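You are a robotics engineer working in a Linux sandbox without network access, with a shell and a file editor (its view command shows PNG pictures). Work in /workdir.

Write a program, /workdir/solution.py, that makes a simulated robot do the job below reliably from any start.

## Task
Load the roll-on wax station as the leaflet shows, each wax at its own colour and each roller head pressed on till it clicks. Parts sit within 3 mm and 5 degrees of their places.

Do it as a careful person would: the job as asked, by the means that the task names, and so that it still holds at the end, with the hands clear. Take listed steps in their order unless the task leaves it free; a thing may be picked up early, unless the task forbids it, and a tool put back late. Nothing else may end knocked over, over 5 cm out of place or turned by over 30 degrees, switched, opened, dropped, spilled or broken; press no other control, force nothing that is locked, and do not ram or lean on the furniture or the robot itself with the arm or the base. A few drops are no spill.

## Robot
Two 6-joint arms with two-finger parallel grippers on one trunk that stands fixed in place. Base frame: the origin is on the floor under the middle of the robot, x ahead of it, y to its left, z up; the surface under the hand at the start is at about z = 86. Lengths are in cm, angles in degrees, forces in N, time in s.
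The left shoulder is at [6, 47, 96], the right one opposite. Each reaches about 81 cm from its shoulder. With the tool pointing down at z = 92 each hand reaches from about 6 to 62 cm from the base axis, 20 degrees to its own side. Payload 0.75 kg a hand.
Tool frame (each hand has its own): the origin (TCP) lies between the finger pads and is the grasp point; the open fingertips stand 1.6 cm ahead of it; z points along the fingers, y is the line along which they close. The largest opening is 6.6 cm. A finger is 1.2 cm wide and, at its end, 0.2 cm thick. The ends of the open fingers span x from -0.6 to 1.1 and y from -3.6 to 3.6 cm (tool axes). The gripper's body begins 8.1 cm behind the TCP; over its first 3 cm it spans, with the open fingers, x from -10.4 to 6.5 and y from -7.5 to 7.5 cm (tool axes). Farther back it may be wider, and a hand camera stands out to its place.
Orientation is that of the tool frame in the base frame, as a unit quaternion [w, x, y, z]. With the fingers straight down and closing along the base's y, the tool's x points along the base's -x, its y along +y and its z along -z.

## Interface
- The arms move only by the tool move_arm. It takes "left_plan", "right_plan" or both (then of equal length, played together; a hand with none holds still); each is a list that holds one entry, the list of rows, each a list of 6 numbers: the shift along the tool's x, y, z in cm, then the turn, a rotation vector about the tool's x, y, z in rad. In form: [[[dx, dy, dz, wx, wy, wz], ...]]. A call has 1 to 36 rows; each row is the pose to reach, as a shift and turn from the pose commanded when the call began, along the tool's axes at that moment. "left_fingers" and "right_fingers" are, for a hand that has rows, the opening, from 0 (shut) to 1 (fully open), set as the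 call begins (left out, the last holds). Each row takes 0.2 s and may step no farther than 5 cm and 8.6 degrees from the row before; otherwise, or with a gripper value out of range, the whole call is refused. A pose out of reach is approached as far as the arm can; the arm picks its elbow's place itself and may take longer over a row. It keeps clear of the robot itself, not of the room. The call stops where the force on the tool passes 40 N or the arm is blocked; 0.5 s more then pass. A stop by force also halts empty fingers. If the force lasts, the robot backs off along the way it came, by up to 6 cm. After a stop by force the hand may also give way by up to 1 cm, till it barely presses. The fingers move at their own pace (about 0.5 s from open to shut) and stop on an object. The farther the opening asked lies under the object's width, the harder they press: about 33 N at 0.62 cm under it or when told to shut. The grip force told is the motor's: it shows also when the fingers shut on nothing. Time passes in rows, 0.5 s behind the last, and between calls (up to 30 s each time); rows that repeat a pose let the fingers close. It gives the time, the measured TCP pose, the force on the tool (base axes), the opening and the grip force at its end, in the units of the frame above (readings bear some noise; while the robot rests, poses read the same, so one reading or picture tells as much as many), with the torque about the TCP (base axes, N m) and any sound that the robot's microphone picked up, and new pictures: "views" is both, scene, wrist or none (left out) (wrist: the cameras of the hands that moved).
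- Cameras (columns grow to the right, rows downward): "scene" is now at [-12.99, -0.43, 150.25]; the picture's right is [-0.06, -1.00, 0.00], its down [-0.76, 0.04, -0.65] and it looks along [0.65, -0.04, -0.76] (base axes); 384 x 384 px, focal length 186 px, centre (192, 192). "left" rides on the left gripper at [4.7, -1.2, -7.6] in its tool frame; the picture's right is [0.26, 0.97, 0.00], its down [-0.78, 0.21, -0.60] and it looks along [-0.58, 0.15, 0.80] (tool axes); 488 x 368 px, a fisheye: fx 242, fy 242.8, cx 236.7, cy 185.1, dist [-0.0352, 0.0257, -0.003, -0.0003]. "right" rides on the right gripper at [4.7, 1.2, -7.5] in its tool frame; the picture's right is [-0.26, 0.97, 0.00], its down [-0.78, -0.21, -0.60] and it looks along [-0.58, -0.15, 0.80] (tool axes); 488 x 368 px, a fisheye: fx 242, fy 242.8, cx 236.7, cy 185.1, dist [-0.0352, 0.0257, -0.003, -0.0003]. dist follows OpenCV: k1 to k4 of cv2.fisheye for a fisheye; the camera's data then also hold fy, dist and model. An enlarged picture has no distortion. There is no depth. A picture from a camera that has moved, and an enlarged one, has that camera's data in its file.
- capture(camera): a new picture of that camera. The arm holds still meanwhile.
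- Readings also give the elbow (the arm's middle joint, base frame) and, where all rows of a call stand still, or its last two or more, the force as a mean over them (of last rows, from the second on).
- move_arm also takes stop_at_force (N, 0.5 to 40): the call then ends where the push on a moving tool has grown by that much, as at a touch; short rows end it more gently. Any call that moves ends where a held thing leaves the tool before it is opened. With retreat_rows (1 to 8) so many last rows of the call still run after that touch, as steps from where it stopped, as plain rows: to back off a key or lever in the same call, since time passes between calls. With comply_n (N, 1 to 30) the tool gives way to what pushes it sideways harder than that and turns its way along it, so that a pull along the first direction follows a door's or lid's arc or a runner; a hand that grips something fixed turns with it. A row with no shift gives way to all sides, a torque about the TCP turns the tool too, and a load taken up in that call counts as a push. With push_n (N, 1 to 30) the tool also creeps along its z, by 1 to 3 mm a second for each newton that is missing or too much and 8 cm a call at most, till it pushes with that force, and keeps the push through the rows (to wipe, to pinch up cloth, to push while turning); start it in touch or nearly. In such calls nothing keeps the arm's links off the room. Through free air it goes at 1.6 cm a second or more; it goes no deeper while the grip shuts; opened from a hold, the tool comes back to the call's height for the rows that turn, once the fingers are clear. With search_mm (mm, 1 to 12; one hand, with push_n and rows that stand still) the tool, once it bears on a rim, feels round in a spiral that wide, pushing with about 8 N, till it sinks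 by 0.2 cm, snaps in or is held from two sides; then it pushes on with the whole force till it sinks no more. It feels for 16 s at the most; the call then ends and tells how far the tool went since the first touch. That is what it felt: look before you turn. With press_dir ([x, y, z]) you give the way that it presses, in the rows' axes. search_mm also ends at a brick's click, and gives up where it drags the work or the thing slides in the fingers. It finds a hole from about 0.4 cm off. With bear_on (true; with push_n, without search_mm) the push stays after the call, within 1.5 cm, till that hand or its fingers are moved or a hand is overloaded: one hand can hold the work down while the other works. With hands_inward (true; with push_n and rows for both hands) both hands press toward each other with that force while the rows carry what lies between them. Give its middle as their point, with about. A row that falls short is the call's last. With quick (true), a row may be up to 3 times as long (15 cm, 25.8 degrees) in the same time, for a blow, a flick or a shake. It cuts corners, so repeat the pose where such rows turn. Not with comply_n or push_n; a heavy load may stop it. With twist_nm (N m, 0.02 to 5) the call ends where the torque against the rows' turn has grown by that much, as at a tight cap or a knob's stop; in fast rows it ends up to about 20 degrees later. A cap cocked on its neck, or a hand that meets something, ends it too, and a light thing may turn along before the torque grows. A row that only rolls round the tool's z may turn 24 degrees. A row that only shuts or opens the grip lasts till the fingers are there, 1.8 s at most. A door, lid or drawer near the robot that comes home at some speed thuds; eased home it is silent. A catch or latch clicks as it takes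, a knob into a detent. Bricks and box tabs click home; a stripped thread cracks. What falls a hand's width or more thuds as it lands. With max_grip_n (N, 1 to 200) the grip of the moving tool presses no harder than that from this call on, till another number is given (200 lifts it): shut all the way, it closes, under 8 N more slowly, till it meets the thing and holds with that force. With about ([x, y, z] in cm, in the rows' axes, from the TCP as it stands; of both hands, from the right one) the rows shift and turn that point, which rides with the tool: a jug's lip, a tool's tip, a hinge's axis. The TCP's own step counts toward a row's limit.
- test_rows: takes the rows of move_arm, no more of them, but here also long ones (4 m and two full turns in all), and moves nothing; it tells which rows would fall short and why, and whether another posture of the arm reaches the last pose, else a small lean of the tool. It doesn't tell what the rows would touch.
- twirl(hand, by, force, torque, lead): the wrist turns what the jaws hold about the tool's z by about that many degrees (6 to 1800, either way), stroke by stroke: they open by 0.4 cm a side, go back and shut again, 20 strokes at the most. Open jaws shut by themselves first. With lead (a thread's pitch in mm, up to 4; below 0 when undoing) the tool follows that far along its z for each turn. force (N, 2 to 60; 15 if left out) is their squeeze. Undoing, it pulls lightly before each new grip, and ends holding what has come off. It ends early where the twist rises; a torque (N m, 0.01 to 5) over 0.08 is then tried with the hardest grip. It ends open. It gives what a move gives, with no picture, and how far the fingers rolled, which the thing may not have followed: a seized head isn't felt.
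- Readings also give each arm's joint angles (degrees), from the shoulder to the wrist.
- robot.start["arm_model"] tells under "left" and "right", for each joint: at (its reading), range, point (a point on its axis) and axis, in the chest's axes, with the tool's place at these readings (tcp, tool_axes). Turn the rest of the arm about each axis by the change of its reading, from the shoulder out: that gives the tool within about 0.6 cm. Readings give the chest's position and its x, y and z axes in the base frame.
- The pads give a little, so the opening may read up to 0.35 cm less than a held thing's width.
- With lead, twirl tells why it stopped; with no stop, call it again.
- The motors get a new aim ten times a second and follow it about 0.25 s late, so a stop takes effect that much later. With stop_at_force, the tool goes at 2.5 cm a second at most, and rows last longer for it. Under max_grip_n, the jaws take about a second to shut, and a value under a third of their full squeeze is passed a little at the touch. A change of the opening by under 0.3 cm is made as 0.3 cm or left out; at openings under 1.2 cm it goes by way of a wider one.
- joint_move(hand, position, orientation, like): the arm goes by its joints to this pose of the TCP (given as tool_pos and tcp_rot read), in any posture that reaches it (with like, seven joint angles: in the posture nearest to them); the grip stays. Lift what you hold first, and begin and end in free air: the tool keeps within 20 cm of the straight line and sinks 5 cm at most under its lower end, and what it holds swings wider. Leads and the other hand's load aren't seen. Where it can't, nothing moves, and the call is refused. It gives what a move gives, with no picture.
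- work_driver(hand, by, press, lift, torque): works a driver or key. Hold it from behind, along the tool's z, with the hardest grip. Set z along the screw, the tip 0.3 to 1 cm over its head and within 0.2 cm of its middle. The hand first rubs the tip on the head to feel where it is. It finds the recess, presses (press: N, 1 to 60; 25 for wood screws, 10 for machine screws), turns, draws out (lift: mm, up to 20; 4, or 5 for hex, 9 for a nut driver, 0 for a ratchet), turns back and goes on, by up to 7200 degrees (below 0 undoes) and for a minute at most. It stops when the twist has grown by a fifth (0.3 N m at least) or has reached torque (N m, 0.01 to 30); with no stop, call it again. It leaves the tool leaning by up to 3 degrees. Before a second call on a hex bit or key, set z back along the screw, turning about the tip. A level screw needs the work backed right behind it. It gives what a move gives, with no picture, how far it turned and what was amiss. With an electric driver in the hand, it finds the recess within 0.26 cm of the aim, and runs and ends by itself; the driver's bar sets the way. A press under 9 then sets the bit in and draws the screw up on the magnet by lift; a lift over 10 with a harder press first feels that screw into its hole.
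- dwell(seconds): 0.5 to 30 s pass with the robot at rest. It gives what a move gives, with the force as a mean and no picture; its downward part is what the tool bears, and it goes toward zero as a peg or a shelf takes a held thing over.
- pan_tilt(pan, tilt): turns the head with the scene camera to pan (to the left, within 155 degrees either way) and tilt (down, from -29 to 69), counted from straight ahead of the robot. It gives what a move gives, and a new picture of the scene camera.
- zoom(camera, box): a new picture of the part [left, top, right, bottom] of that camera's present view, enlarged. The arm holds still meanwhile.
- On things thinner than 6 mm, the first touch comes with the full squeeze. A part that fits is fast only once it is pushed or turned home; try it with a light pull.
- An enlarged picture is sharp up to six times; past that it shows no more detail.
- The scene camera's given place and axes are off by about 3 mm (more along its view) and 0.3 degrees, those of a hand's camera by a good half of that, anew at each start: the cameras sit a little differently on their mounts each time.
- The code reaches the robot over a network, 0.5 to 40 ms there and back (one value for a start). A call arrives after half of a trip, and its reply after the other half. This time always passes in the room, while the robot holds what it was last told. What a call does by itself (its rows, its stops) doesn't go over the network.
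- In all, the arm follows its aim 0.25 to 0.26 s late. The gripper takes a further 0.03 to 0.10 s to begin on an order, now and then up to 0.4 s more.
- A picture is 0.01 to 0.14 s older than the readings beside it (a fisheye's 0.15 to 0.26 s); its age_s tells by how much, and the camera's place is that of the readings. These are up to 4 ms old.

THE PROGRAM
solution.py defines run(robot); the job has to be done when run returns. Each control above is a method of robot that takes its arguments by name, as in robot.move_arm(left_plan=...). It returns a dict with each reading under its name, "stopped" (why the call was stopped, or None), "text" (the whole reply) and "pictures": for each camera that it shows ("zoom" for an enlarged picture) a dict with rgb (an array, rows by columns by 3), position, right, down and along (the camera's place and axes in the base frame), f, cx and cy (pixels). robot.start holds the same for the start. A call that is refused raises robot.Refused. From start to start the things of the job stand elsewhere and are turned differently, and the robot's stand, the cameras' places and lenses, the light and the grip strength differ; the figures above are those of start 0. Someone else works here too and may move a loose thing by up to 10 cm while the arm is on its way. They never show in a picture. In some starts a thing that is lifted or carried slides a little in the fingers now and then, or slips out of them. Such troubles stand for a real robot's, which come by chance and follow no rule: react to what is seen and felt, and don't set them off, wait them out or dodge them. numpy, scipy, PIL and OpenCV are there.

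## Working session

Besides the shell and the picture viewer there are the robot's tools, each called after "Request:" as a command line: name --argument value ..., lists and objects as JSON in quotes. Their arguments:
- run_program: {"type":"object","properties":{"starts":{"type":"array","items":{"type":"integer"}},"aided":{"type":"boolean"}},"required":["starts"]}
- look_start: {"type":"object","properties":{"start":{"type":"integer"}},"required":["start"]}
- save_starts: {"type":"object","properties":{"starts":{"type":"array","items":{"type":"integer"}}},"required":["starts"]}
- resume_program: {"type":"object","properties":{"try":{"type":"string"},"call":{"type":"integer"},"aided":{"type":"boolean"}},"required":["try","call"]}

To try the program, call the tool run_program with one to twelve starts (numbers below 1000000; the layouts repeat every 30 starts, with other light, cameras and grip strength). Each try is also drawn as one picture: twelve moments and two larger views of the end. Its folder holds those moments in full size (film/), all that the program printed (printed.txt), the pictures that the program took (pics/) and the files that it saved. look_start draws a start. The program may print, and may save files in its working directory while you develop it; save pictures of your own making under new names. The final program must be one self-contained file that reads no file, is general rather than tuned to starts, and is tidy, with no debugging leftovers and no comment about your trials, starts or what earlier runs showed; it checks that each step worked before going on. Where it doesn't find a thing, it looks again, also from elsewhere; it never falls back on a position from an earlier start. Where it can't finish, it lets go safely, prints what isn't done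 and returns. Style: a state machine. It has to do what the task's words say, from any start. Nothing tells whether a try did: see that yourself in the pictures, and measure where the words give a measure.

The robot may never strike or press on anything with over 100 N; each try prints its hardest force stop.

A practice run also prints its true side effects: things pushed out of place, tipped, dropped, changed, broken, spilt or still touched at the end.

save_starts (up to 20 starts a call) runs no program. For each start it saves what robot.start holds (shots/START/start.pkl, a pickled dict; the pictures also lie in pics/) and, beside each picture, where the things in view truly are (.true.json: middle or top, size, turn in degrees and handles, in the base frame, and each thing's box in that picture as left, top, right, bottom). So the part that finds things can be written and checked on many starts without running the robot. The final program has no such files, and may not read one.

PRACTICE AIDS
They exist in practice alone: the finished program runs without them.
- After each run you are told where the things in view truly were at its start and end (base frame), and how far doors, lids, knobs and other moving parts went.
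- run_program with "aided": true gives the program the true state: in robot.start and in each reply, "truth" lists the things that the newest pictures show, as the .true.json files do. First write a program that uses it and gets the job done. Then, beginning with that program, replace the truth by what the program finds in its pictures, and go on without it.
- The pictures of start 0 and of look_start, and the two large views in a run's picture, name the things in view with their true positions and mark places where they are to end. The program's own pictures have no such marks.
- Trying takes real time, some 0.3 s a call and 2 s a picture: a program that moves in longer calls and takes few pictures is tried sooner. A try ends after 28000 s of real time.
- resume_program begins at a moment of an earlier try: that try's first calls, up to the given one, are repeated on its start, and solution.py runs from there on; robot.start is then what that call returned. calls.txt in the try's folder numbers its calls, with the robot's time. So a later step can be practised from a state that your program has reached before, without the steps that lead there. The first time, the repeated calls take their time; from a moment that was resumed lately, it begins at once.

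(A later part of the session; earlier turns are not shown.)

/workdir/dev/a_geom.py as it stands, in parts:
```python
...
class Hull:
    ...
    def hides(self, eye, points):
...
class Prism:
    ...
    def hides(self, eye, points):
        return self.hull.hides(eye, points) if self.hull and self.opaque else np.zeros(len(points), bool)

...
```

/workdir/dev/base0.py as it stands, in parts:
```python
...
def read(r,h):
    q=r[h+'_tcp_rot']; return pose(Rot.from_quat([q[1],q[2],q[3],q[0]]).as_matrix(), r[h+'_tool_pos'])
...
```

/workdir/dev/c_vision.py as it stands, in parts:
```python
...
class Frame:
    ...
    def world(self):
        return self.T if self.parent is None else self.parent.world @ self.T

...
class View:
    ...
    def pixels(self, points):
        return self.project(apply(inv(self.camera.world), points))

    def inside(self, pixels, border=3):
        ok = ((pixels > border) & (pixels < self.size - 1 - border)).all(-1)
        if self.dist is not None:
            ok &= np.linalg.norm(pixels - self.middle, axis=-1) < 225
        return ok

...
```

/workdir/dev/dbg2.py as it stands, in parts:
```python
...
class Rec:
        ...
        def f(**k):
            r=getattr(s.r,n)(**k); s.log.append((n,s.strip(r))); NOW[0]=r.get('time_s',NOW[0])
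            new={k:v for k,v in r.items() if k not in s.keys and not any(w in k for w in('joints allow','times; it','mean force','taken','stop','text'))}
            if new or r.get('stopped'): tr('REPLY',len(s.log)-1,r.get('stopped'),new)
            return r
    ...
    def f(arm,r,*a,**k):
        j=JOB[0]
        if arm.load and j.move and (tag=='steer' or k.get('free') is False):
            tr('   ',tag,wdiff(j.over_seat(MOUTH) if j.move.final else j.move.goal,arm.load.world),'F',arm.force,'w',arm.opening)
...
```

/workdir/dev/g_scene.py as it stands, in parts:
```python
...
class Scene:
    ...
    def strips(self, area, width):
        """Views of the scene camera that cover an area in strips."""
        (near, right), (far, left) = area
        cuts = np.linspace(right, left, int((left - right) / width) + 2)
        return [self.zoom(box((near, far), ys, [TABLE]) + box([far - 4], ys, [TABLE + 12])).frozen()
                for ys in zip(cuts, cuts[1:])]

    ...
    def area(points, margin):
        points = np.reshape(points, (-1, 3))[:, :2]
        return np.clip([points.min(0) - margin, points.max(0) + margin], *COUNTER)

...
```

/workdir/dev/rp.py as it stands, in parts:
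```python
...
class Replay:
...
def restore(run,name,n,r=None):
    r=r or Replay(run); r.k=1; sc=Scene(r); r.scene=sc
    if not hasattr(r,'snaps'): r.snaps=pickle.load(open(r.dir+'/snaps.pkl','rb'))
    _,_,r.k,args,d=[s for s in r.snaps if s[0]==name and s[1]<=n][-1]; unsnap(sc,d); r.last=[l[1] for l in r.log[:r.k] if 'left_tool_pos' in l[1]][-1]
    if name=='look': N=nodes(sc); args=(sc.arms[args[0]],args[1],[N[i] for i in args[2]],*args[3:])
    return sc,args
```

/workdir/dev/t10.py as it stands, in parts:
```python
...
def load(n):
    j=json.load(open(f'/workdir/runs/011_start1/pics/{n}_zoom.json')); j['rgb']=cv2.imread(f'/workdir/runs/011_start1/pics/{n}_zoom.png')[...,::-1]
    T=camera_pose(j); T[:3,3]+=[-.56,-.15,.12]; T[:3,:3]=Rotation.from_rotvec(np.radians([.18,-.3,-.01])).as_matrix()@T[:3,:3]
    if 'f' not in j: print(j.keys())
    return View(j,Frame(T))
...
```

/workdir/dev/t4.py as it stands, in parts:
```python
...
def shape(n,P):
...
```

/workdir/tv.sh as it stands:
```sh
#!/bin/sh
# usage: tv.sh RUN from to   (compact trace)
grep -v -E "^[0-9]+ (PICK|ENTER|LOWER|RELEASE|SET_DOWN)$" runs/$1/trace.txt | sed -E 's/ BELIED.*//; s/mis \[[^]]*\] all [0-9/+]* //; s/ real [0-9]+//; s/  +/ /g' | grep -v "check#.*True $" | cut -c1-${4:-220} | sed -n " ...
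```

View /workdir/v/a.png

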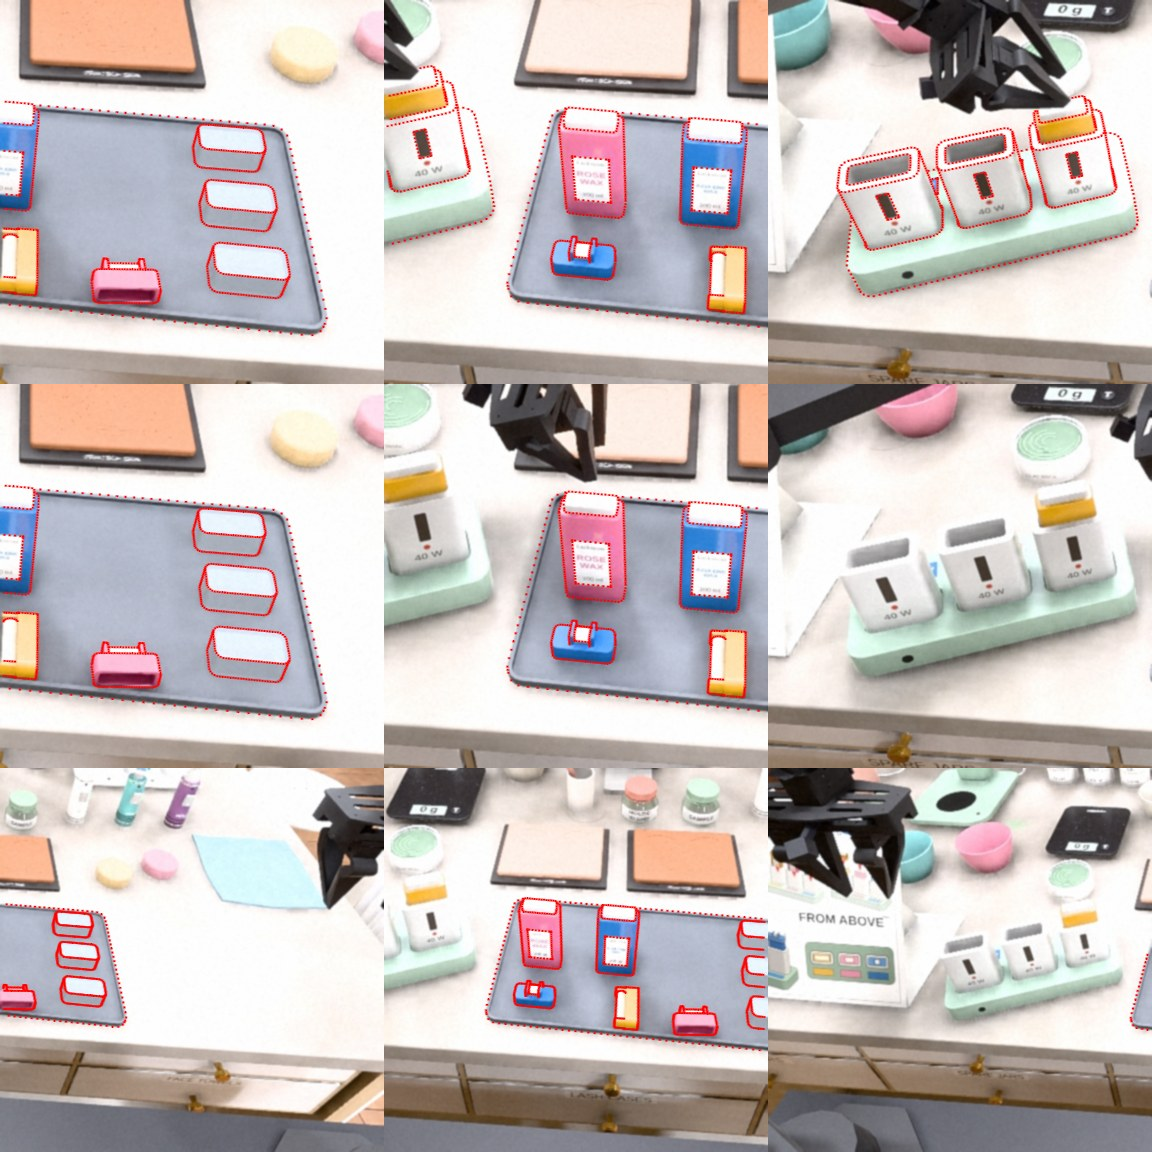

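```bash
cd /workdir; ./tv.sh 016_start8 1 2000 240 | sed -n '192,222p'; python3 - <<'E'
import cv2,numpy as np
ims=[cv2.imread(f'runs/016_start8/look{n:03d}.jpg') for n in (94,95,97,103)]
w=max(i.shape[1] for i in ims)
ims=[np.pad(i,((0,0),(0,w-i.shape[1]),(0,0))) for i in ims]
cv2.imwrite('v/a.png',np.vstack([np.hstack(ims[:2]),np.hstack(ims[2:])]))
print([i.shape for i in ims])
E
```

```text
664 check#91 True hrefi:14/23 rrefi:8/15 rhead:83/139 ahead:80/131 ccove:51/88 ccove:94/222
664 look#92 l | dock [.01 -.01 -.03][.2 -.2 -.1] 145/176+83/96 | refill [-.04 .01 .15][.2 0 .2] 17/18+8/17 | tool [-0 0 .02][.1 .1 .2] 10/95+33/55 | hold [-0 .03 -.01][-.3 -.2 .2] 81/85+65/88
666 look#93 l | dock [.01 .01 -.03][.2 -.2 .1] 130/142+109/123 | refill [-.02 -.01 .11][.2 -0 .2] 15/16+8/15 | tool [.01 .02 .02][0 -.1 -.3] 24/95+51/55 | hold [0 -.01 -0][-0 0 -0] 76/84+79/88
675 REPLY 485 stopped in row 5 (left hand): the force on the tool passed its limit at 41 N (the readings are from after the stop); the commanded pose is now the measured one {}
675 TROUBLE Trouble('the left arm stopped: stopped in row 5 (left hand): the force on the tool passed its limit at 41 N (the readings are from after the stop); the commanded pose is now the measured one')
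675 RECOVER
683 check#94 True hrefi:16/23 rrefi:7/15 rhead:91/139 ahead:84/131 ccove:19/60 ccove:90/228
690 check#95 True hheat:3/6 ccove:6/18
690 look#96 l | tool [.36 .32 -0][.2 -.9 .1] 20/95+0/0 | hold [-.41 -0 .82][-.1 -17.9 -.1] 74/90+24/27
694 go [-.02 .02 .32 .19 .19 .18] F [1.4 -1 4.4] w 2.73
695 steer [.02 .04 .02 -.1 .01 .16] F [2.1 -2.8 4.2] w 2.73
696 steer [.04 0 -.06 -.27 -.19 .15] F [1.5 -1.3 5.4] w 2.73
697 steer [-.01 .04 -.37 0 -.03 .15] F [-1 2 2.1] w 2.73
697 steer [-.14 .02 -.59 .1 .31 -.11] F [-.7 1.5 3.8] w 2.73
698 steer [-.06 -.02 -.78 .07 .2 -.23] F [-.2 0 4.3] w 2.73
699 steer [-.03 -.01 -.82 .17 .17 .24] F [-1.2 1.2 9.3] w 2.73
700 go [-.05 .04 -.81 .28 .14 .24] F [-4.5 6 -2.7] w 2.73
704 look#97 l | cover [.41 .13 .01][-0 .1 -.2] 110/114+97/111 | tool [-.2 -.14 .01][.3 1.8 -.2] 43/95+0/0
704 check#98 True hheat:53/76
704 MOVE cover [28.61 12.16 87.71] left final [32.96 35.21 99.88] tilt 20 w 2.8 cost 0.1 call 513
708 look#100 l | cover [.05 -.01 .01][-0 .1 .3] 115/115+71/74 | tool [-.05 -.24 -.1][.1 -.1 .1] 44/92+0/0
721 check#101 True hrefi:15/23 rrefi:10/15 rhead:92/139 ahead:81/131 ccove:45/88 ccove:86/222
721 look#102 l | dock [0 .01 -.02][.2 -.2 -.1] 148/185+86/96 | refill [-.05 0 .12][.2 0 .3] 17/17+8/17 | tool [-.01 .03 .03][.1 -0 0] 12/95+27/55 | hold [.04 .02 -.09][-.2 -.1 .5] 80/83+74/88
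724 look#103 l | dock [.01 .01 -.02][.3 -.2 .1] 131/149+111/126 | refill [-.04 .01 .1][.2 0 -.2] 15/16+8/15 | tool [.02 -0 -.02][-.2 .1 -.2] 19/95+51/55 | hold [-0 -.02 0][0 -.1 -.2] 76/82+83/88
732 REPLY 537 stopped in row 4 (left hand): the force on the tool passed its limit at 40 N (the readings are from after the stop); the commanded pose is now the measured one {}
732 TROUBLE Trouble('the left arm stopped: stopped in row 4 (left hand): the force on the tool passed its limit at 40 N (the readings are from after the stop); the commanded pose is now the measured one')
732 RECOVER
740 check#104 True hrefi:14/23 rrefi:10/15 rhead:90/139 ahead:85/131 ccove:18/59 ccove:85/228
748 check#105 True ccove:24/76
748 look#106 l | tool [-0 -.02 .07][.4 .4 -.1] 12/95+32/51 | hold [.01 .03 -.11][.4 -19 -.3] 89/89+74/74
752 go [.15 .03 .18 .27 .1 .21] F [.6 -1.7 4.3] w 2.73
[(384, 1152, 3), (384, 1152, 3), (488, 1152, 3), (488, 1152, 3)]
```

View /workdir/v/a.png

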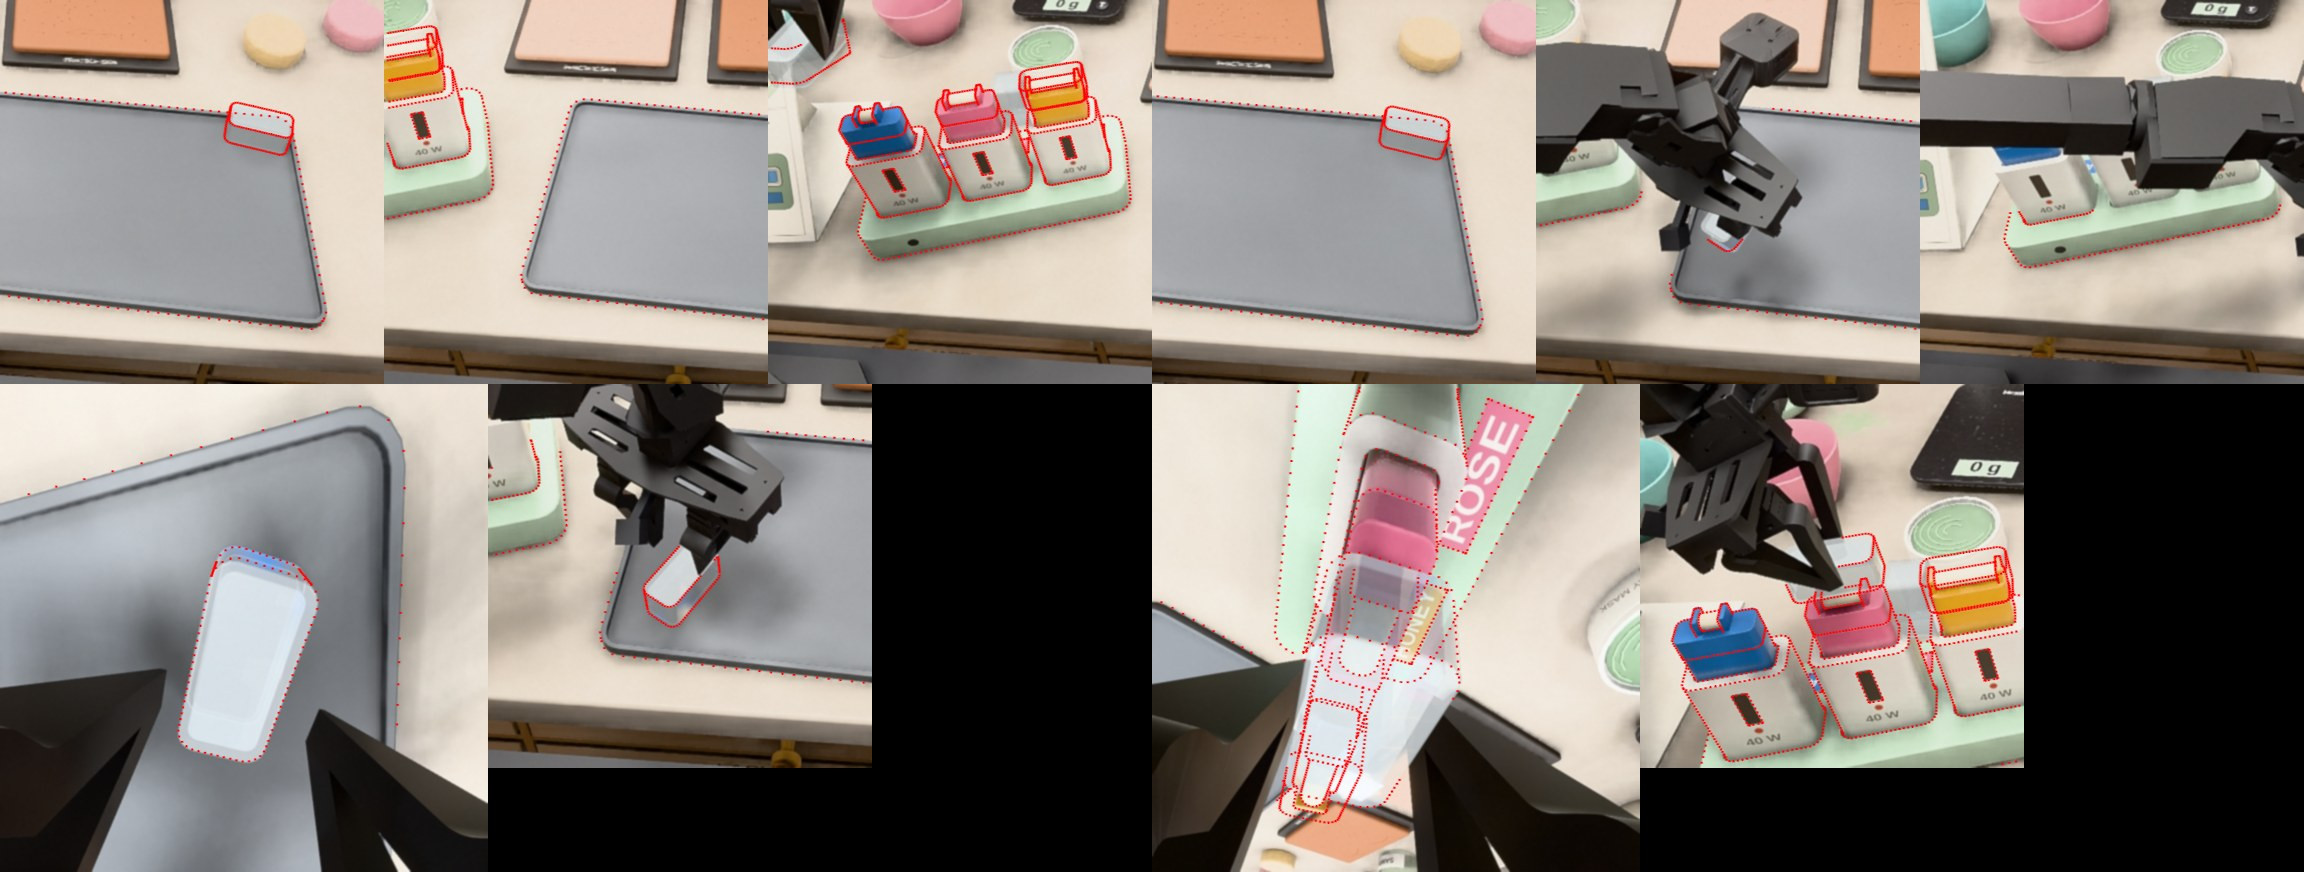

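```bash
cd /workdir; ./tv.sh 016_start8 1 2000 240 | sed -n '170,192p'; python3 - <<'E'
import cv2,numpy as np
ims=[cv2.imread(f'runs/016_start8/look{n:03d}.jpg') for n in (87,88,89,91)]
print([i.shape for i in ims])
w=max(i.shape[1] for i in ims)
ims=[np.pad(i,((0,488-i.shape[0]),(0,w-i.shape[1]),(0,0))) for i in ims]
cv2.imwrite('v/a.png',np.vstack([np.hstack(ims[:2]),np.hstack(ims[2:])]))
E
```

```text
577 check#78 True hrefi:16/23 rrefi:10/15 hhead:143/238 rhead:89/139 ahead:82/131 ccove:62/116
577 look#79 l | dock [-.01 -.03 -.03][.2 -.2 -.4] 37/39+104/126 | refill [-.06 .01 .1][.3 -0 .2] 15/16+10/15 | tool [.06 .09 -.01][.1 -.2 0] 35/95+3/61 | hold [-.06 .02 -.1][-.3 -.1 .3] 71/81+68/86
580 look#80 l | dock [-0 .03 -.01][.1 -.2 .1] 28/31+128/148 | refill [-.03 -0 .11][.2 -.2 .3] 15/16+10/15 | tool [-.06 -.03 .02][-.1 .4 .2] 31/95+28/61 | hold [-.28 .02 .36][.3 -1 -.3] 64/83+67/91
587 go [.08 -.05 -.34 -.21 -.18 .24] F [0 1 17.7] w 2.73
588 go [.1 -.06 -.36 -.3 -.3 .2] F [.8 .8 21.2] w 2.73
589 go [.09 -.04 -.37 -.21 -.18 .24] F [-4 1.2 6.2] w 2.73
593 look#81 l | cover [.33 -.06 -.24][-1.9 .4 3.4] 34/116+72/111 | tool [-0 -.05 .01][-.3 -.1 -.4] 44/92+57/75
593 check#82 True hrefi:14/23 rrefi:8/15 hheat:98/147 rhead:46/99 ahead:79/131 ccove:85/190
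593 MOVE cover [32.23 -18.16 87.63] right to [27.25 -2.92 86.4] tilt 20 w 2.8 cost 4.6 call 433
615 check#83 True hrefi:14/23 rrefi:7/15 rhead:84/139 ahead:83/131 ccove:88/222
615 look#84 r | cover [-.08 -.03 -.02][.1 .2 .6] 114/116+104/124 | tool [.22 -.24 0][.5 -.2 .2] 49/95+96/96
624 check#85 True hrefi:14/23 rrefi:7/15 rhead:84/139 ahead:83/131 ccove:91/131 ccove:86/222
624 look#86 r | tool [-.14 -.16 -.22][-.3 .5 .4] 53/95+58/58 | hold [-.02 -.01 .01][-.2 -.3 .2] 85/85+61/61
627 go [.02 0 .33 .02 -.17 .09] F [2.2 1.4 7.6] w 2.73
628 steer [.01 .04 .34 .1 -.06 -.05] F [.6 .7 8.2] w 2.73
629 steer [.03 .09 .33 .36 -.12 -.14] F [1.9 2.4 10.9] w 2.73
630 go [.01 .06 .32 .21 -.09 -.3] F [4.5 6.7 2] w 2.73
634 look#87 r | cover [-.06 -.2 .02][0 -.1 0] 115/115+77/82 | tool [.09 -.19 .29][-.2 -.5 -.6] 60/95+61/61
634 check#88 True hrefi:14/23 rrefi:7/15 rhead:83/139 ahead:84/131 ccove:88/222
634 MOVE cover [27.48 -2.89 87.72] left final [32.9 35.15 99.88] tilt 20 w 2.8 cost 0.1 call 460
649 check#89 True hheat:0/1
649 look#90 l | cover [-.03 0 .02][-0 -0 -.4] 114/115+82/85 | tool [-.1 -.05 .02][-.1 -.2 -.2] 43/92+0/0
664 check#91 True hrefi:14/23 rrefi:8/15 rhead:83/139 ahead:80/131 ccove:51/88 ccove:94/222
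[(488, 872, 3), (384, 1152, 3), (384, 1152, 3), (384, 1152, 3)]
```

View /workdir/v/a.png

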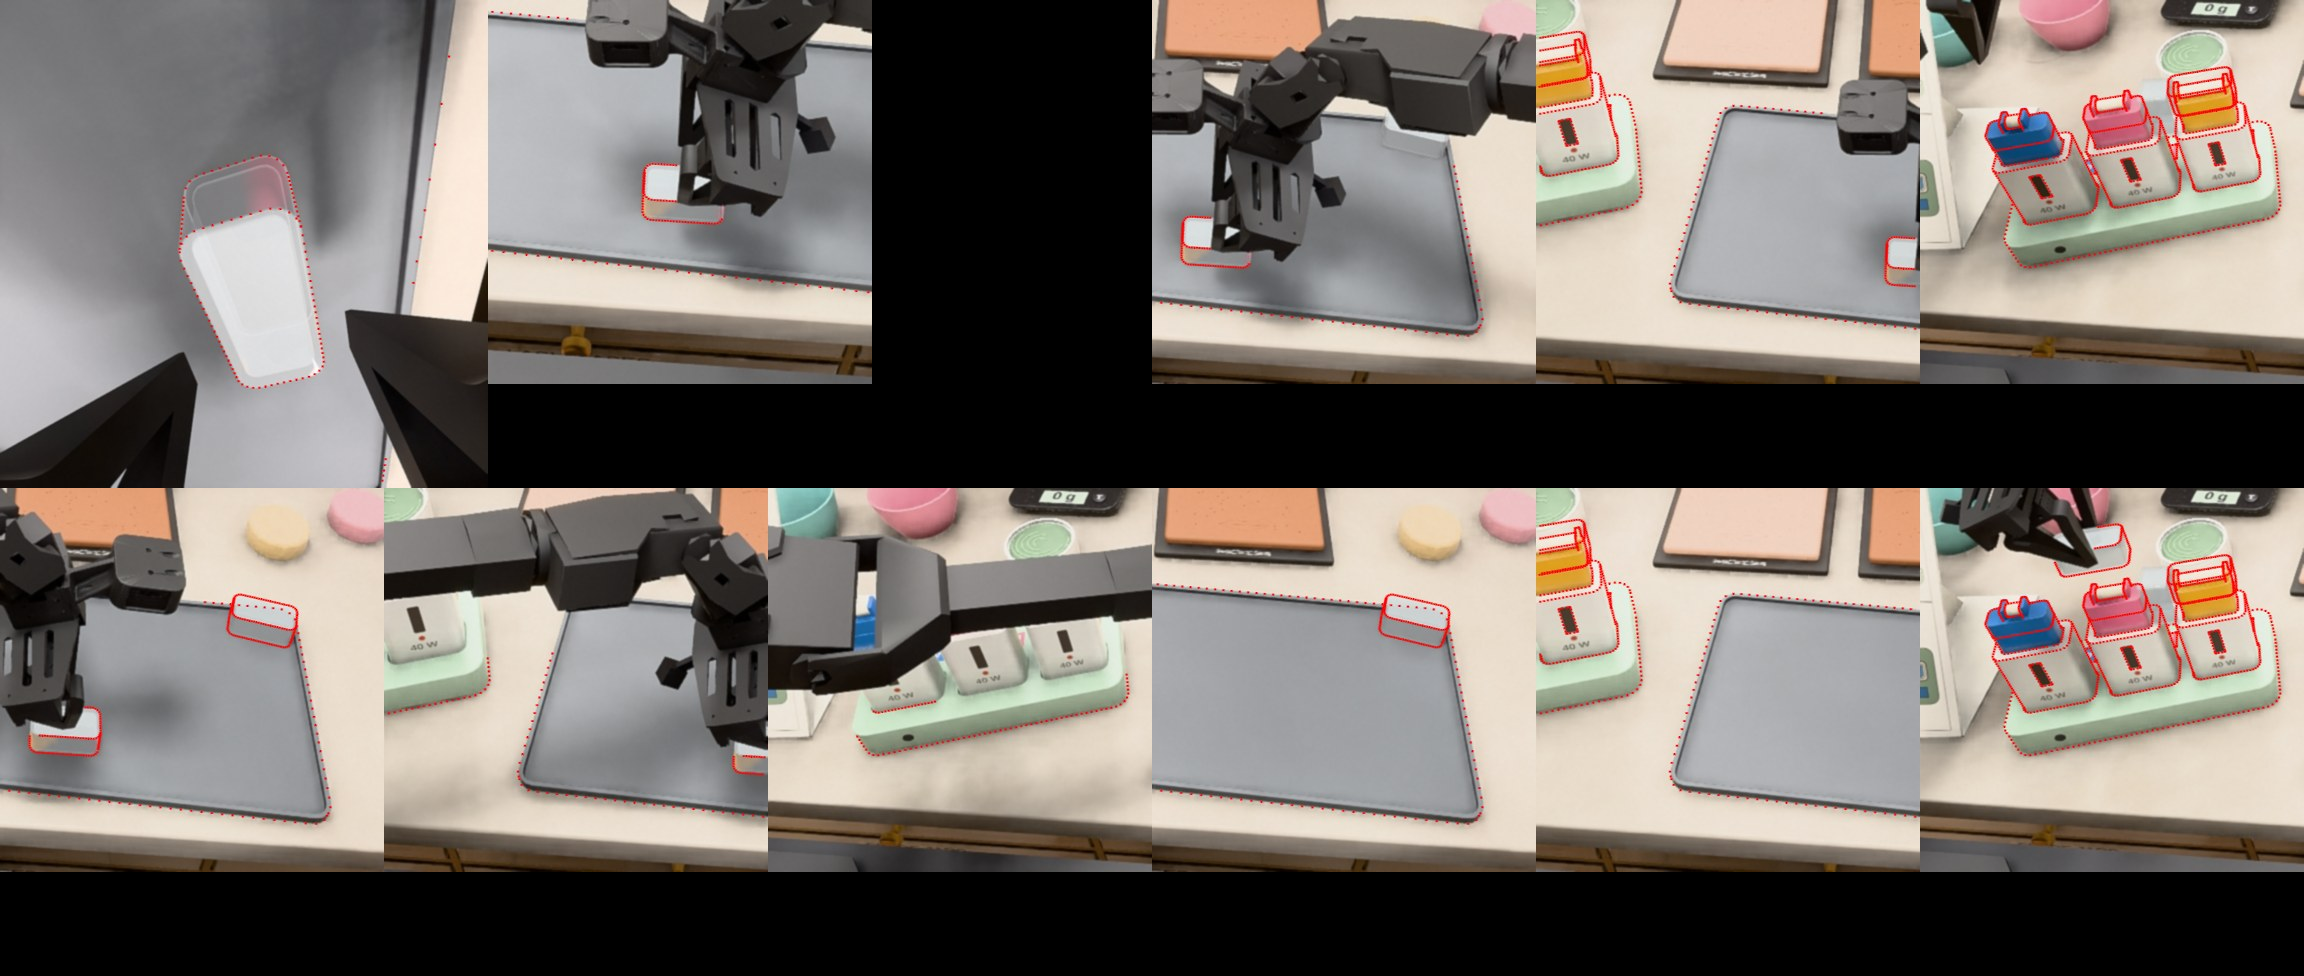

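```bash
cd /workdir; python3 - <<'E'
import cv2,numpy as np
ims=[cv2.imread(f'runs/016_start8/look{n:03d}.jpg') for n in (77,79,80,81)]
print([i.shape for i in ims])
w=max(i.shape[1] for i in ims)
ims=[np.pad(i,((0,488-i.shape[0]),(0,w-i.shape[1]),(0,0))) for i in ims]
cv2.imwrite('v/a.png',np.vstack([np.hstack(ims[:2]),np.hstack(ims[2:])]))
E
grep -n "look#77" -B3 -A12 runs/016_start8/trace.txt | cut -c1-330; ls runs/016_start8/pics | tail -5; cat dev/rp.py
```

```text
[(488, 872, 3), (488, 872, 3), (488, 872, 3), (488, 872, 3)]
216-542 MOVE cover [25.99 -17.87 87.64] left final [35.45 27.64 99.88] tilt 40 w 2.8 cost 3.8 call 397 real 1357
217-542 PICK
218-558   check#76 True hheat:8/42 ahead:72/131
219:558   look#77 l mis [-.6 -.7 1.3 1.4 -.8 .4] all 377/515+193/226 | cover [-.05 -.06 -0][-.3 .1 .2] 123/137+56/66 | tool [.05 -.06 .03][.2 0 -.2] 48/91+19/19
220-566 ENTER
221-577   check#78 True hrefi:16/23 rrefi:10/15 hhead:143/238 rhead:89/139 ahead:82/131 ccove:62/116
222-577   look#79 l mis [-0 -.2 .2 1.4 0 .8] all 522/689+816/1061 | dock [-.01 -.03 -.03][.2 -.2 -.4] 37/39+104/126 | refill [-.06 .01 .1][.3 -0 .2] 15/16+10/15 | tool [.06 .09 -.01][.1 -.2 0] 35/95+3/61 | hold [-.06 .02 -.1][-.3 -.1 .3] 71/81+68/86
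223-580   look#80 l mis [-.4 -.2 -0 2 -0 .3] all 393/551+810/1033 | dock [-0 .03 -.01][.1 -.2 .1] 28/31+128/148 | refill [-.03 -0 .11][.2 -.2 .3] 15/16+10/15 | tool [-.06 -.03 .02][-.1 .4 .2] 31/95+28/61 | hold [-.28 .02 .36][.3 -1 -.3] 64/83+67/91
224-587     go [.08 -.05 -.34 -.21 -.18 .24] F [0 1 17.7] w 2.73
225-587 LOWER
226-588     go [.1 -.06 -.36 -.3 -.3 .2] F [.8 .8 21.2] w 2.73
227-588 RELEASE
228-589     go [.09 -.04 -.37 -.21 -.18 .24] F [-4 1.2 6.2] w 2.73
229-593   look#81 l mis [-.5 -.5 .3 2 -.5 -.1] all 374/700+765/1044 | cover [.33 -.06 -.24][-1.9 .4 3.4] 34/116+72/111 | tool [-0 -.05 .01][-.3 -.1 -.4] 44/92+57/75 BELIED cover 34/116+72/111
230-593   check#82 True hrefi:14/23 rrefi:8/15 hheat:98/147 rhead:46/99 ahead:79/131 ccove:85/190
231-593 MOVE cover [32.23 -18.16 87.63] right to [27.25 -2.92 86.4] tilt 20 w 2.8 cost 4.6 call 433 real 1468
743_zoom.png
744_zoom.json
744_zoom.png
745_zoom.json
745_zoom.png
import glob,os
for f in 'a_geom.py b_parts.py c_vision.py d_kin.py e_arm.py f_plan.py g_scene.py dbg.py'.split()+(['h_job.py'] if 'class Job' in open('/workdir/dev/h_job.py').read() else []): exec(compile(open('/workdir/dev/'+f).read(),f,'exec'))
from layouts import things as true_list
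class Done(BaseException): pass
class Replay:
    Refused=KeyError
    def __init__(s,run):
        s.dir=glob.glob(f'/workdir/runs/{run}')[0]; s.log=pickle.load(open(s.dir+'/log.pkl','rb')); s.k=1; s.n=int(s.dir.split('start')[-1])
        files=sorted([f for f in glob.glob(s.dir+'/pics/*.png') if not os.path.basename(f).startswith('000')],key=lambda f:int(os.path.basename(f).split('_')[0]))
        s.start=s.log[0][1]
        for c,p in s.start['pictures'].items(): p['rgb']=cv2.imread(f'{s.dir}/pics/000_{c}.png')[...,::-1]
        for n,r in s.log[1:]:
            for c,p in r.get('pictures',{}).items(): p['file']=files.pop(0) if files else None
    def next(s,n):
        if n=='move_arm' and (s.k>=len(s.log) or s.log[s.k][0]!=n): return s.last
        while s.k<len(s.log) and s.log[s.k][0]!=n:
            if s.log[s.k][0]=='move_arm' and getattr(s,'scene',None):
                for a in s.scene.arms: a.note(s.log[s.k][1])
            s.k+=1
        if s.k>=len(s.log): raise Done
        r=s.log[s.k][1]; s.k+=1
        if n=='move_arm': s.last=r
        return {**r,'pictures':{c:{**p,'rgb':cv2.imread(p['file'])[...,::-1]} for c,p in r.get('pictures',{}).items()}}
    def __getattr__(s,n):
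        if n in('scene','last'): raise AttributeError
        return lambda **k:s.next(n)
def errors(sc,n):
    B=truth_things(true_list(n%30)); pairs=[]
    for t in sc.things:
        b=min([b for b in B if b.name==t.name],key=lambda b:np.linalg.norm(b.middle-t.middle)); pairs.append((t,b)); B.remove(b)
    P=np.array([t.middle for t,b in pairs]); Q=np.array([b.middle for t,b in pairs]); d=np.median(P-Q,0); out=[]
    for t,b in pairs:
        ang=min(gap(b.T,t.world)[1],gap(b.T@HALF_TURN,t.world)[1] if t.kind!='dock' else 999); out.append((t.name,np.linalg.norm((t.middle-b.middle-d)),ang))
    return d,out
def restore(run,name,n,r=None):
    r=r or Replay(run); r.k=1; sc=Scene(r); r.scene=sc
    if not hasattr(r,'snaps'): r.snaps=pickle.load(open(r.dir+'/snaps.pkl','rb'))
    _,_,r.k,args,d=[s for s in r.snaps if s[0]==name and s[1]<=n][-1]; unsnap(sc,d); r.last=[l[1] for l in r.log[:r.k] if 'left_tool_pos' in l[1]][-1]
    if name=='look': N=nodes(sc); args=(sc.arms[args[0]],args[1],[N[i] for i in args[2]],*args[3:])
    return sc,args
```

View /workdir/v/a.png

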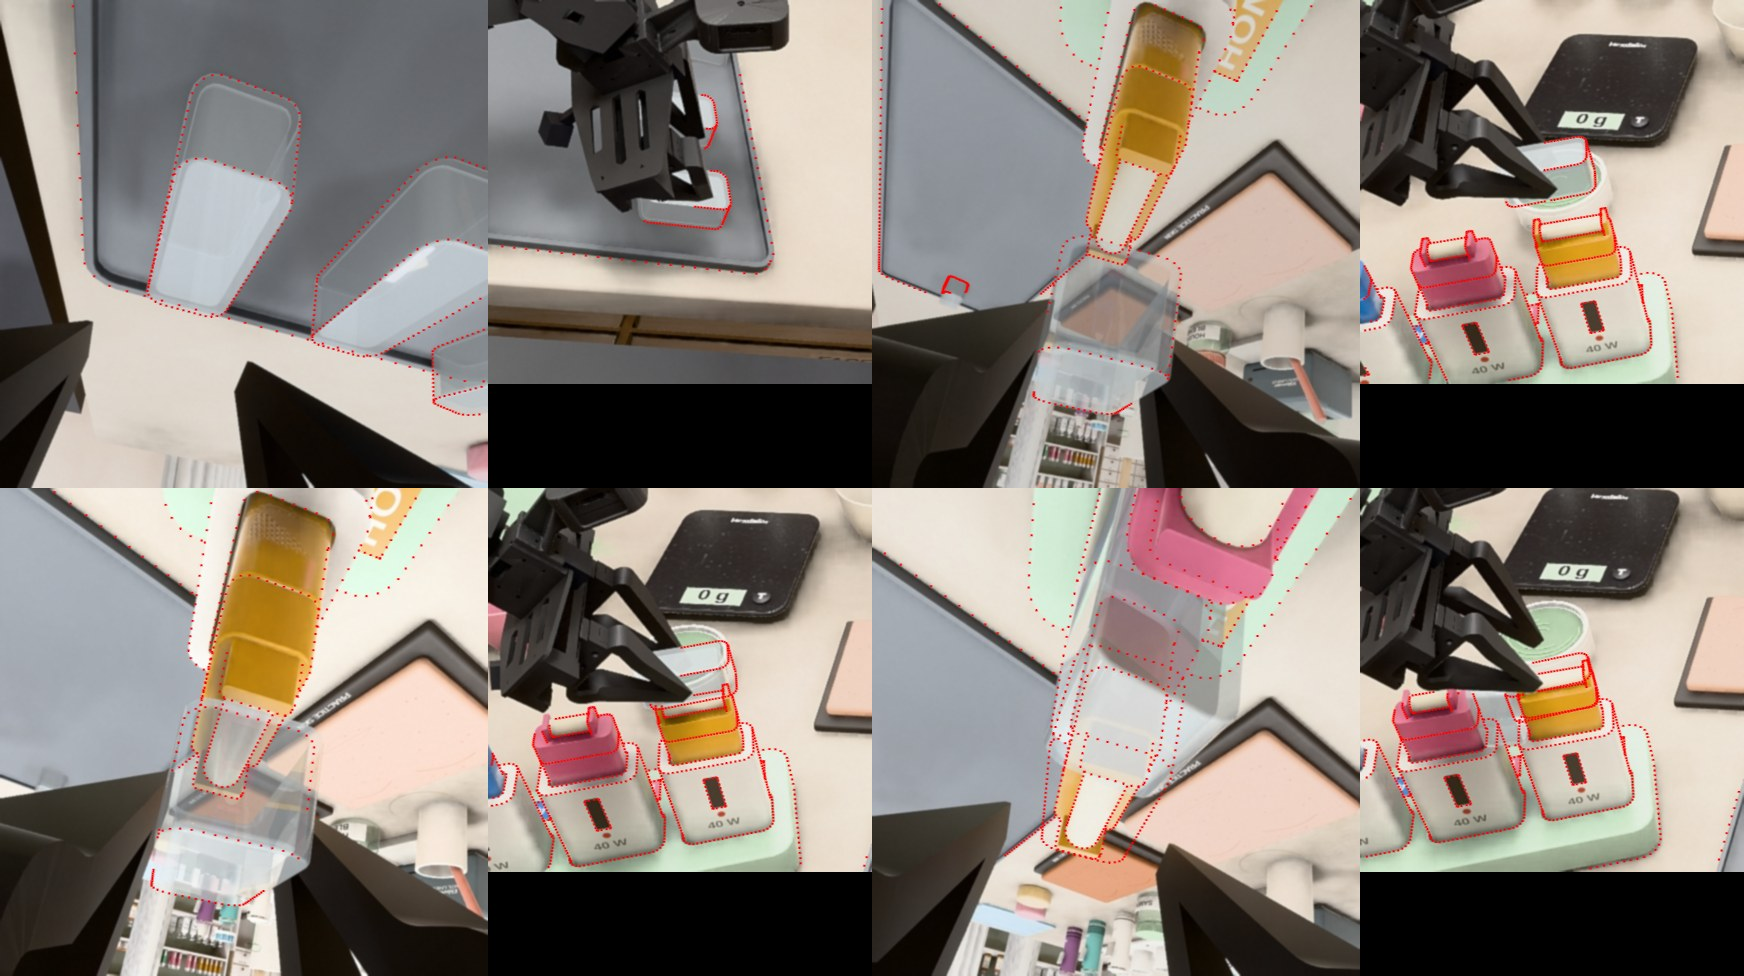

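```bash
cd /workdir; cat stats.py; python3 stats.py 016 | cut -c1-250 | head -70
```

```text
import re,glob,sys,collections,numpy as np
H=[];C=collections.defaultdict(list);S=[];P=collections.defaultdict(list);att=collections.Counter()
for f in sorted(sum([glob.glob(f'runs/{a}*/trace.txt') for a in sys.argv[1:]],[])):
    run=f.split('/')[1]; L=open(f).read().split('\n'); kind=None; st=None; looks=0; lastF=0
    for i,l in enumerate(L):
        m=re.match(r'\d+ MOVE (?:\w+ )?(heater|refill|head|cover)',l)
        if m: kind=m[1]
        m=re.match(r'\d+ ([A-Z_]+)$',l)
        if m:
            if st=='ENTER': att[kind,looks]+=1
            st=m[1]; looks=0
        if 'look#' in l:
            looks+=1
            m=re.search(r'hold \[([^\]]*)\]\[([^\]]*)\] ([\d/+]+)',l)
            if m:
                p=np.array(m[1].split(),float); r=np.array(m[2].split(),float); c=np.array(re.findall(r'\d+',m[3]),float)
                P['hold',kind].append(c[::2].sum()/max(1,c[1::2].sum()))
                if np.abs(p).max()>.45 or np.abs(r).max()>4: H.append((run,re.search(r'look#\d+',l)[0],kind,st,m[1],m[2],m[3]))
            m=re.search(kind+r' \[([^\]]*)\]\[([^\]]*)\] ([\d/+]+)',l)
            if m and st in('PICK','RELEASE','SET_DOWN'):
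                c=np.array(re.findall(r'\d+',m[3]),float); P[st,kind].append(c[::2].sum()/max(1,c[1::2].sum()))
        if 'check#' in l:
            for n,a,b in re.findall(r'(\w+):(\d+)/(\d+)',l): C[n[1:]].append((round((int(a)+8)/int(b),2),run[4:],re.search(r'#\d+',l)[0],a+'/'+b))
        m=re.search(r'(steer|go) \[.* F \[([^\]]*)\]',l)
        if m: lastF=float(m[2].split()[2])
        if "'snap'" in l: S.append(round(lastF))
for h in H: print(*h)
for k,v in C.items(): print(k,sorted(v)[:4])
print('force before snap',S); print('looks in ENTER',sorted(att.items()))
for k,v in sorted(P.items()): print(k,len(v),np.round(sorted(v)[:4],2),np.median(v).round(2))
016_start0 look#30 heater ENTER .14 .03 .69 -.1 -.4 -0 151/167+147/156
016_start0 look#58 refill ENTER 1.25 .01 1.2 .1 -.3 -.5 104/115+160/162
016_start13 look#15 heater ENTER .2 .02 .66 -.3 .7 0 152/166+159/174
016_start13 look#56 refill ENTER .47 -.01 -.38 -1.3 -2.2 .6 65/132+155/155
016_start14 look#107 cover SET_DOWN -.01 -.06 .03 -.2 4.3 1.3 61/88+56/60
016_start2 look#113 cover SET_DOWN .22 -.08 -.09 .2 5.8 1.2 49/90+66/80
016_start8 look#96 cover SET_DOWN -.41 -0 .82 -.1 -17.9 -.1 74/90+24/27
016_start8 look#106 cover SET_DOWN .01 .03 -.11 .4 -19 -.3 89/89+74/74
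016_start8 look#116 cover SET_DOWN -.04 .03 -.19 .2 -14.8 -.8 79/89+14/25
016_start9 look#37 heater SET_DOWN -1.34 -.01 -1.03 -.1 1.2 .1 70/90+0/0
016_start9 look#125 cover SET_DOWN .13 -.02 .22 0 4.4 -.2 61/90+41/44
refi [(0.07, 'start0', '#57', '4/173'), (0.16, 'start9', '#57', '13/132'), (0.22, 'start7', '#56', '15/106'), (0.23, 'start12', '#35', '39/200')]
heat [(0.11, 'start14', '#30', '9/160'), (0.12, 'start13', '#21', '11/161'), (0.13, 'start13', '#14', '3/84'), (0.18, 'start12', '#8', '20/155')]
head [(0.06, 'start13', '#114', '3/194'), (0.06, 'start9', '#102', '0/142'), (0.06, 'start9', '#134', '2/169'), (0.08, 'start13', '#115', '11/250')]
cove [(0.07, 'start13', '#102', '4/175'), (0.15, 'start9', '#137', '1/60'), (0.18, 'start2', '#138', '3/60'), (0.35, 'start7', '#157', '44/150')]
dock [(0.5, 'start12', '#40', '144/304'), (0.65, 'start12', '#26', '228/363'), (0.69, 'start12', '#32', '198/299'), (0.71, 'start14', '#49', '214/311')]
force before snap [15, 19, 22, 24, 18, 18, 18, 24, 17, 16, 23, 22, 14, 20, 17, 20, 21, 19, 18, 19, 24, 23, 19, 22, 17, 23, 22]
looks in ENTER [(('cover', 2), 30), (('head', 2), 23), (('head', 3), 3), (('head', 5), 1), (('heater', 2), 30), (('refill', 0), 1), (('refill', 2), 28)]
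('PICK', 'cover') 61 [0.8  0.82 0.83 0.85] 0.95
('PICK', 'head') 53 [0.75 0.78 0.79 0.79] 0.86
('PICK', 'heater') 59 [0.89 0.92 0.92 0.92] 0.98
('PICK', 'refill') 42 [0.69 0.78 0.79 0.79] 0.9
('RELEASE', 'cover') 27 [0.47 0.64 0.71 0.72] 0.88
('RELEASE', 'head') 27 [0.68 0.69 0.69 0.7 ] 0.74
('RELEASE', 'heater') 30 [0.89 0.91 0.91 0.92] 0.95
('RELEASE', 'refill') 28 [0.54 0.73 0.76 0.76] 0.84
('SET_DOWN', 'cover') 29 [0.78 0.85 0.87 0.89] 0.93
('SET_DOWN', 'head') 22 [0.44 0.7  0.7  0.72] 0.91
('SET_DOWN', 'heater') 18 [0.75 0.93 0.94 0.94] 0.97
('SET_DOWN', 'refill') 13 [0.78 0.82 0.84 0.84] 0.88
('hold', 'cover') 89 [0.68 0.71 0.73 0.75] 0.9
('hold', 'head') 84 [0.67 0.68 0.68 0.7 ] 0.83
('hold', 'heater') 88 [0.69 0.75 0.78 0.84] 0.92
('hold', 'refill') 76 [0.58 0.59 0.61 0.64] 0.82
```

```bash
cd /workdir; for r in 7 9 13 14; do echo == $r; ./tv.sh 016_start$r 1 3000 200 | grep -B4 -A14 -m1 "TROUBLE" | grep -v -E " (steer|go) " ; done
```

```text
== 7
919 look#115 l | head [-.1 -.02 .17][.9 .2 -.2] 105/139+102/138 | tool [-.02 -.09 -.03][-.2 .1 -0] 50/91+48/49
919 MOVE rose head [38.98 -22.05 87.78] right to [38.77 -1.42 86.4] tilt 20 w 2.2 cost 7.0 call 669
934 LOST rose head [38.98 -22.05 87.78]
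934 check#117 False rhead:12/139
934 TROUBLE Trouble('something has been moved')
934 RECOVER
947 SEARCH
947 find#119 ('refill', 'heater') missing []
950 down#120 right [-.3 1.3 -.9 -1.9 1.1 1.3] 471/515
961 down#121 left [-.5 0 .2 .9 -2.6 -1.2] 1133/1382
961 FOUND rose head [44.47 -23.33 87.72] up [-0 .01 1]
961 find#122 ('heater', 'refill', 'head', 'cover') missing []
961 MOVE rose head [44.47 -23.33 87.72] right to [38.77 -1.42 86.4] tilt 20 w 2.2 cost 7.0 call 690
981 look#124 r | head [-.02 -.04 -.04][-0 -0 .3] 122/148+127/141 | tool [.1 -.22 .22][-.2 .1 0] 51/95+95/95
992 look#126 r | tool [-.04 .16 -.3][-.3 .5 .8] 44/78+74/74 | hold [-.04 -.01 .13][.3 -.1 -.3] 90/110+66/84
== 9
747 check#101 True rhead:72/111 ahead:114/209
747 MOVE honey head [29.15 -12.34 87.49] right to [28.05 -3.81 86.4] tilt 30 w 5.0 cost 13.5 call 536
765 LOST honey head [29.15 -12.34 87.49]
765 check#102 False hhead:0/142 rhead:86/136 ahead:115/209
765 TROUBLE Trouble('something has been moved')
765 RECOVER
777 check#103 True rhead:85/136 ahead:112/209
777 SEARCH
777 find#104 ('refill', 'heater') missing []
781 down#105 right [.8 .6 -.5 -3.6 .5 -.3] 445/511
793 down#106 left [1.1 1.2 -3.2 -4.4 1.8 -2.6] 350/556
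793 FOUND honey head [36.33 -5.33 87.58] up [.01 1 0]
793 find#107 ('heater', 'refill', 'head', 'cover') missing []
793 MOVE honey head [36.33 -5.33 87.58] right to [31.65 -1.31 86.4] tilt -30 w 5.0 cost 10.0 call 558
839 check#108 True rhead:85/136 ahead:117/209
839 look#109 r | head [-.03 -0 .01][0 -.3 0] 114/144+61/69 | tool [-0 .06 -.03][-.3 -.3 .1] 46/88+0/0
858 check#110 True rhead:87/136 ahead:118/209
858 look#111 r | tool [-.03 .05 -.03][.1 .1 .1] 29/73+0/0 | hold [-.07 0 .08][-0 -0 -0] 85/125+0/0
== 13
736 check#101 True arefi:16/28 hhead:81/141
736 MOVE cover [33.26 -3.77 87.71] left final [44.46 20.54 99.76] tilt 30 w 2.8 cost 0.4 call 535
751 LOST cover [33.26 -3.77 87.71]
751 check#102 False ccove:4/175
751 TROUBLE Trouble('something has been moved')
751 RECOVER
765 check#103 True arefi:16/28 hhead:82/141
765 SEARCH
765 find#104 ('refill', 'heater') missing []
770 down#105 right [2.3 .7 -1.2 -5.3 .1 -1.3] 534/714
781 down#106 left [.2 .2 -.3 2.3 1.6 -.8] 637/844
781 FOUND cover [43.28 -2.87 87.64] up [-0 -.01 1]
781 find#107 ('heater', 'refill', 'head', 'cover') missing []
781 MOVE cover [43.28 -2.87 87.64] left final [44.46 20.54 99.76] tilt 30 w 2.8 cost 1.3 call 556
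814 look#109 l | cover [.02 -.04 .02][-.1 .1 .8] 112/116+109/117 | tool [-.08 -.02 -.1][-1 -.3 .7] 54/92+47/47
827 check#110 True arefi:16/28 hhead:86/141 ccove:38/63
827 look#111 l | dock [.03 -.06 .09][-.1 .3 0] 64/64+218/254 | refill [-.03 .03 .03][.2 -0 .6] 24/28+10/15 | tool [.04 .05 .03][.5 -.3 -.3] 9/95+0/65 | hold [-.08 .02 -0][-.6 -.5 .5] 67/81+57/89
830 look#112 l | dock [-.04 .04 .06][-0 .3 .1] 54/55+239/278 | refill [-.01 .01 .02][.1 -.2 1.2] 15/29+10/15 | tool [.04 .01 0][-.2 0 -.1] 29/95+0/64 | hold [.01 0 -.03][-.2 -0 .4] 65/82+80/88
== 14
408 check#55 True rrefi:33/55
408 MOVE azulene refill [31.9 3.29 92] left final [30.79 42.26 89.03] tilt 20 w 2.2 cost 0.9 call 277
416 look#57 l | refill [-.04 0 .01][-.1 .3 -.1] 154/201+141/174 | tool [-.07 -.02 .15][-.6 .7 -.3] 44/89+59/65
423 REPLY 286 stopped in row 6 (left hand): the held thing left the tool; the commanded pose is now the measured one {}
423 TROUBLE Trouble('the left arm stopped: stopped in row 6 (left hand): the held thing left the tool; the commanded pose is now the measured one')
423 RECOVER
424 LOST azulene refill [31.97 3.54 97.28]
433 check#58 True rrefi:41/64
433 SEARCH
433 FOUND azulene refill [31.96 3.81 91.98] up [-0 -0 1]
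433 find#59 ('refill', 'heater') missing []
433 MOVE azulene refill [31.96 3.81 91.98] left final [30.79 42.26 89.03] tilt 20 w 2.2 cost 0.8 call 295
445 check#60 True hheat:0/1 hheat:1/4 hheat:11/16
445 look#61 l | refill [-.05 .01 .01][-.1 .4 .3] 149/201+139/170 | tool [-.02 -.03 -.02][-.1 .1 -0] 41/90+60/65
460 check#62 True rrefi:39/64 arefi:44/159
460 look#63 l | dock [-.03 -.02 .02][.2 .2 -.1] 78/90+101/117 | heater [-.02 -0 .04][.1 .1 .3] 120/121+163/186 | tool [-.08 .04 .04][-0 -.1 -.3] 12/53+16/96 | hold [-.05 -0 -.16][-.8 -.5 .3] 80/169+15
463 look#64 l | dock [0 0 .02][.2 .2 .1] 94/115+115/135 | heater [-0 .01 .05][.2 -.1 -0] 101/117+120/145 | tool [-.03 0 -.05][-.1 -.2 .1] 3/53+14/95 | hold [-.01 .01 -.03][-1 .5 -.3] 81/171+142/148
```

```bash
cd /workdir/dev; cat > u1.py <<'E'
exec(open('rp.py').read())
import sys
tiles=[]
for n in (0,2,4,6,7,8,9,13,14):
    r=Replay(f'016_start{n}'); r.snaps=pickle.load(open(r.dir+'/snaps.pkl','rb'))
    ks=[s[1] for s in r.snaps if s[0]=='check' and [len(x) for x in s[4]['stacks']].count(5)==2]
    best=None
    for k in ks[::-1]:
        sc,_=restore(None,'check',k,r)
        if any(a.load for a in sc.arms if a.side=='left'): continue
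        views=sc.strips(sc.area([t.corners for t in sc.things],1),28)
        P=np.array([s[3].middle for s in sc.stacks])
        v=max(views,key=lambda v:v.inside(v.pixels(P)).sum())
        hid=sum(f.hides(v.camera.world[:3,3],P).sum() for f in v.in_the_way)
        if best is None or hid<best[0]: best=(hid,v,P)
        if hid==0: break
    _,v,P=best; c=v.pixels(P).mean(0).astype(int)
    im=np.pad(v.rgb.astype(np.uint8),((200,200),(200,200),(0,0)))[c[1]+200-60:c[1]+200+60,c[0]+200-160:c[0]+200+160]
    tiles.append(cv2.resize(im[...,::-1],None,fx=2,fy=2,interpolation=cv2.INTER_CUBIC))
cv2.imwrite('../v/a.png',np.vstack([np.hstack(tiles[k:k+3]) for k in (0,3,6)]))
E
OMP_NUM_THREADS=1 python3 u1.py
```

```text
(no output)
```

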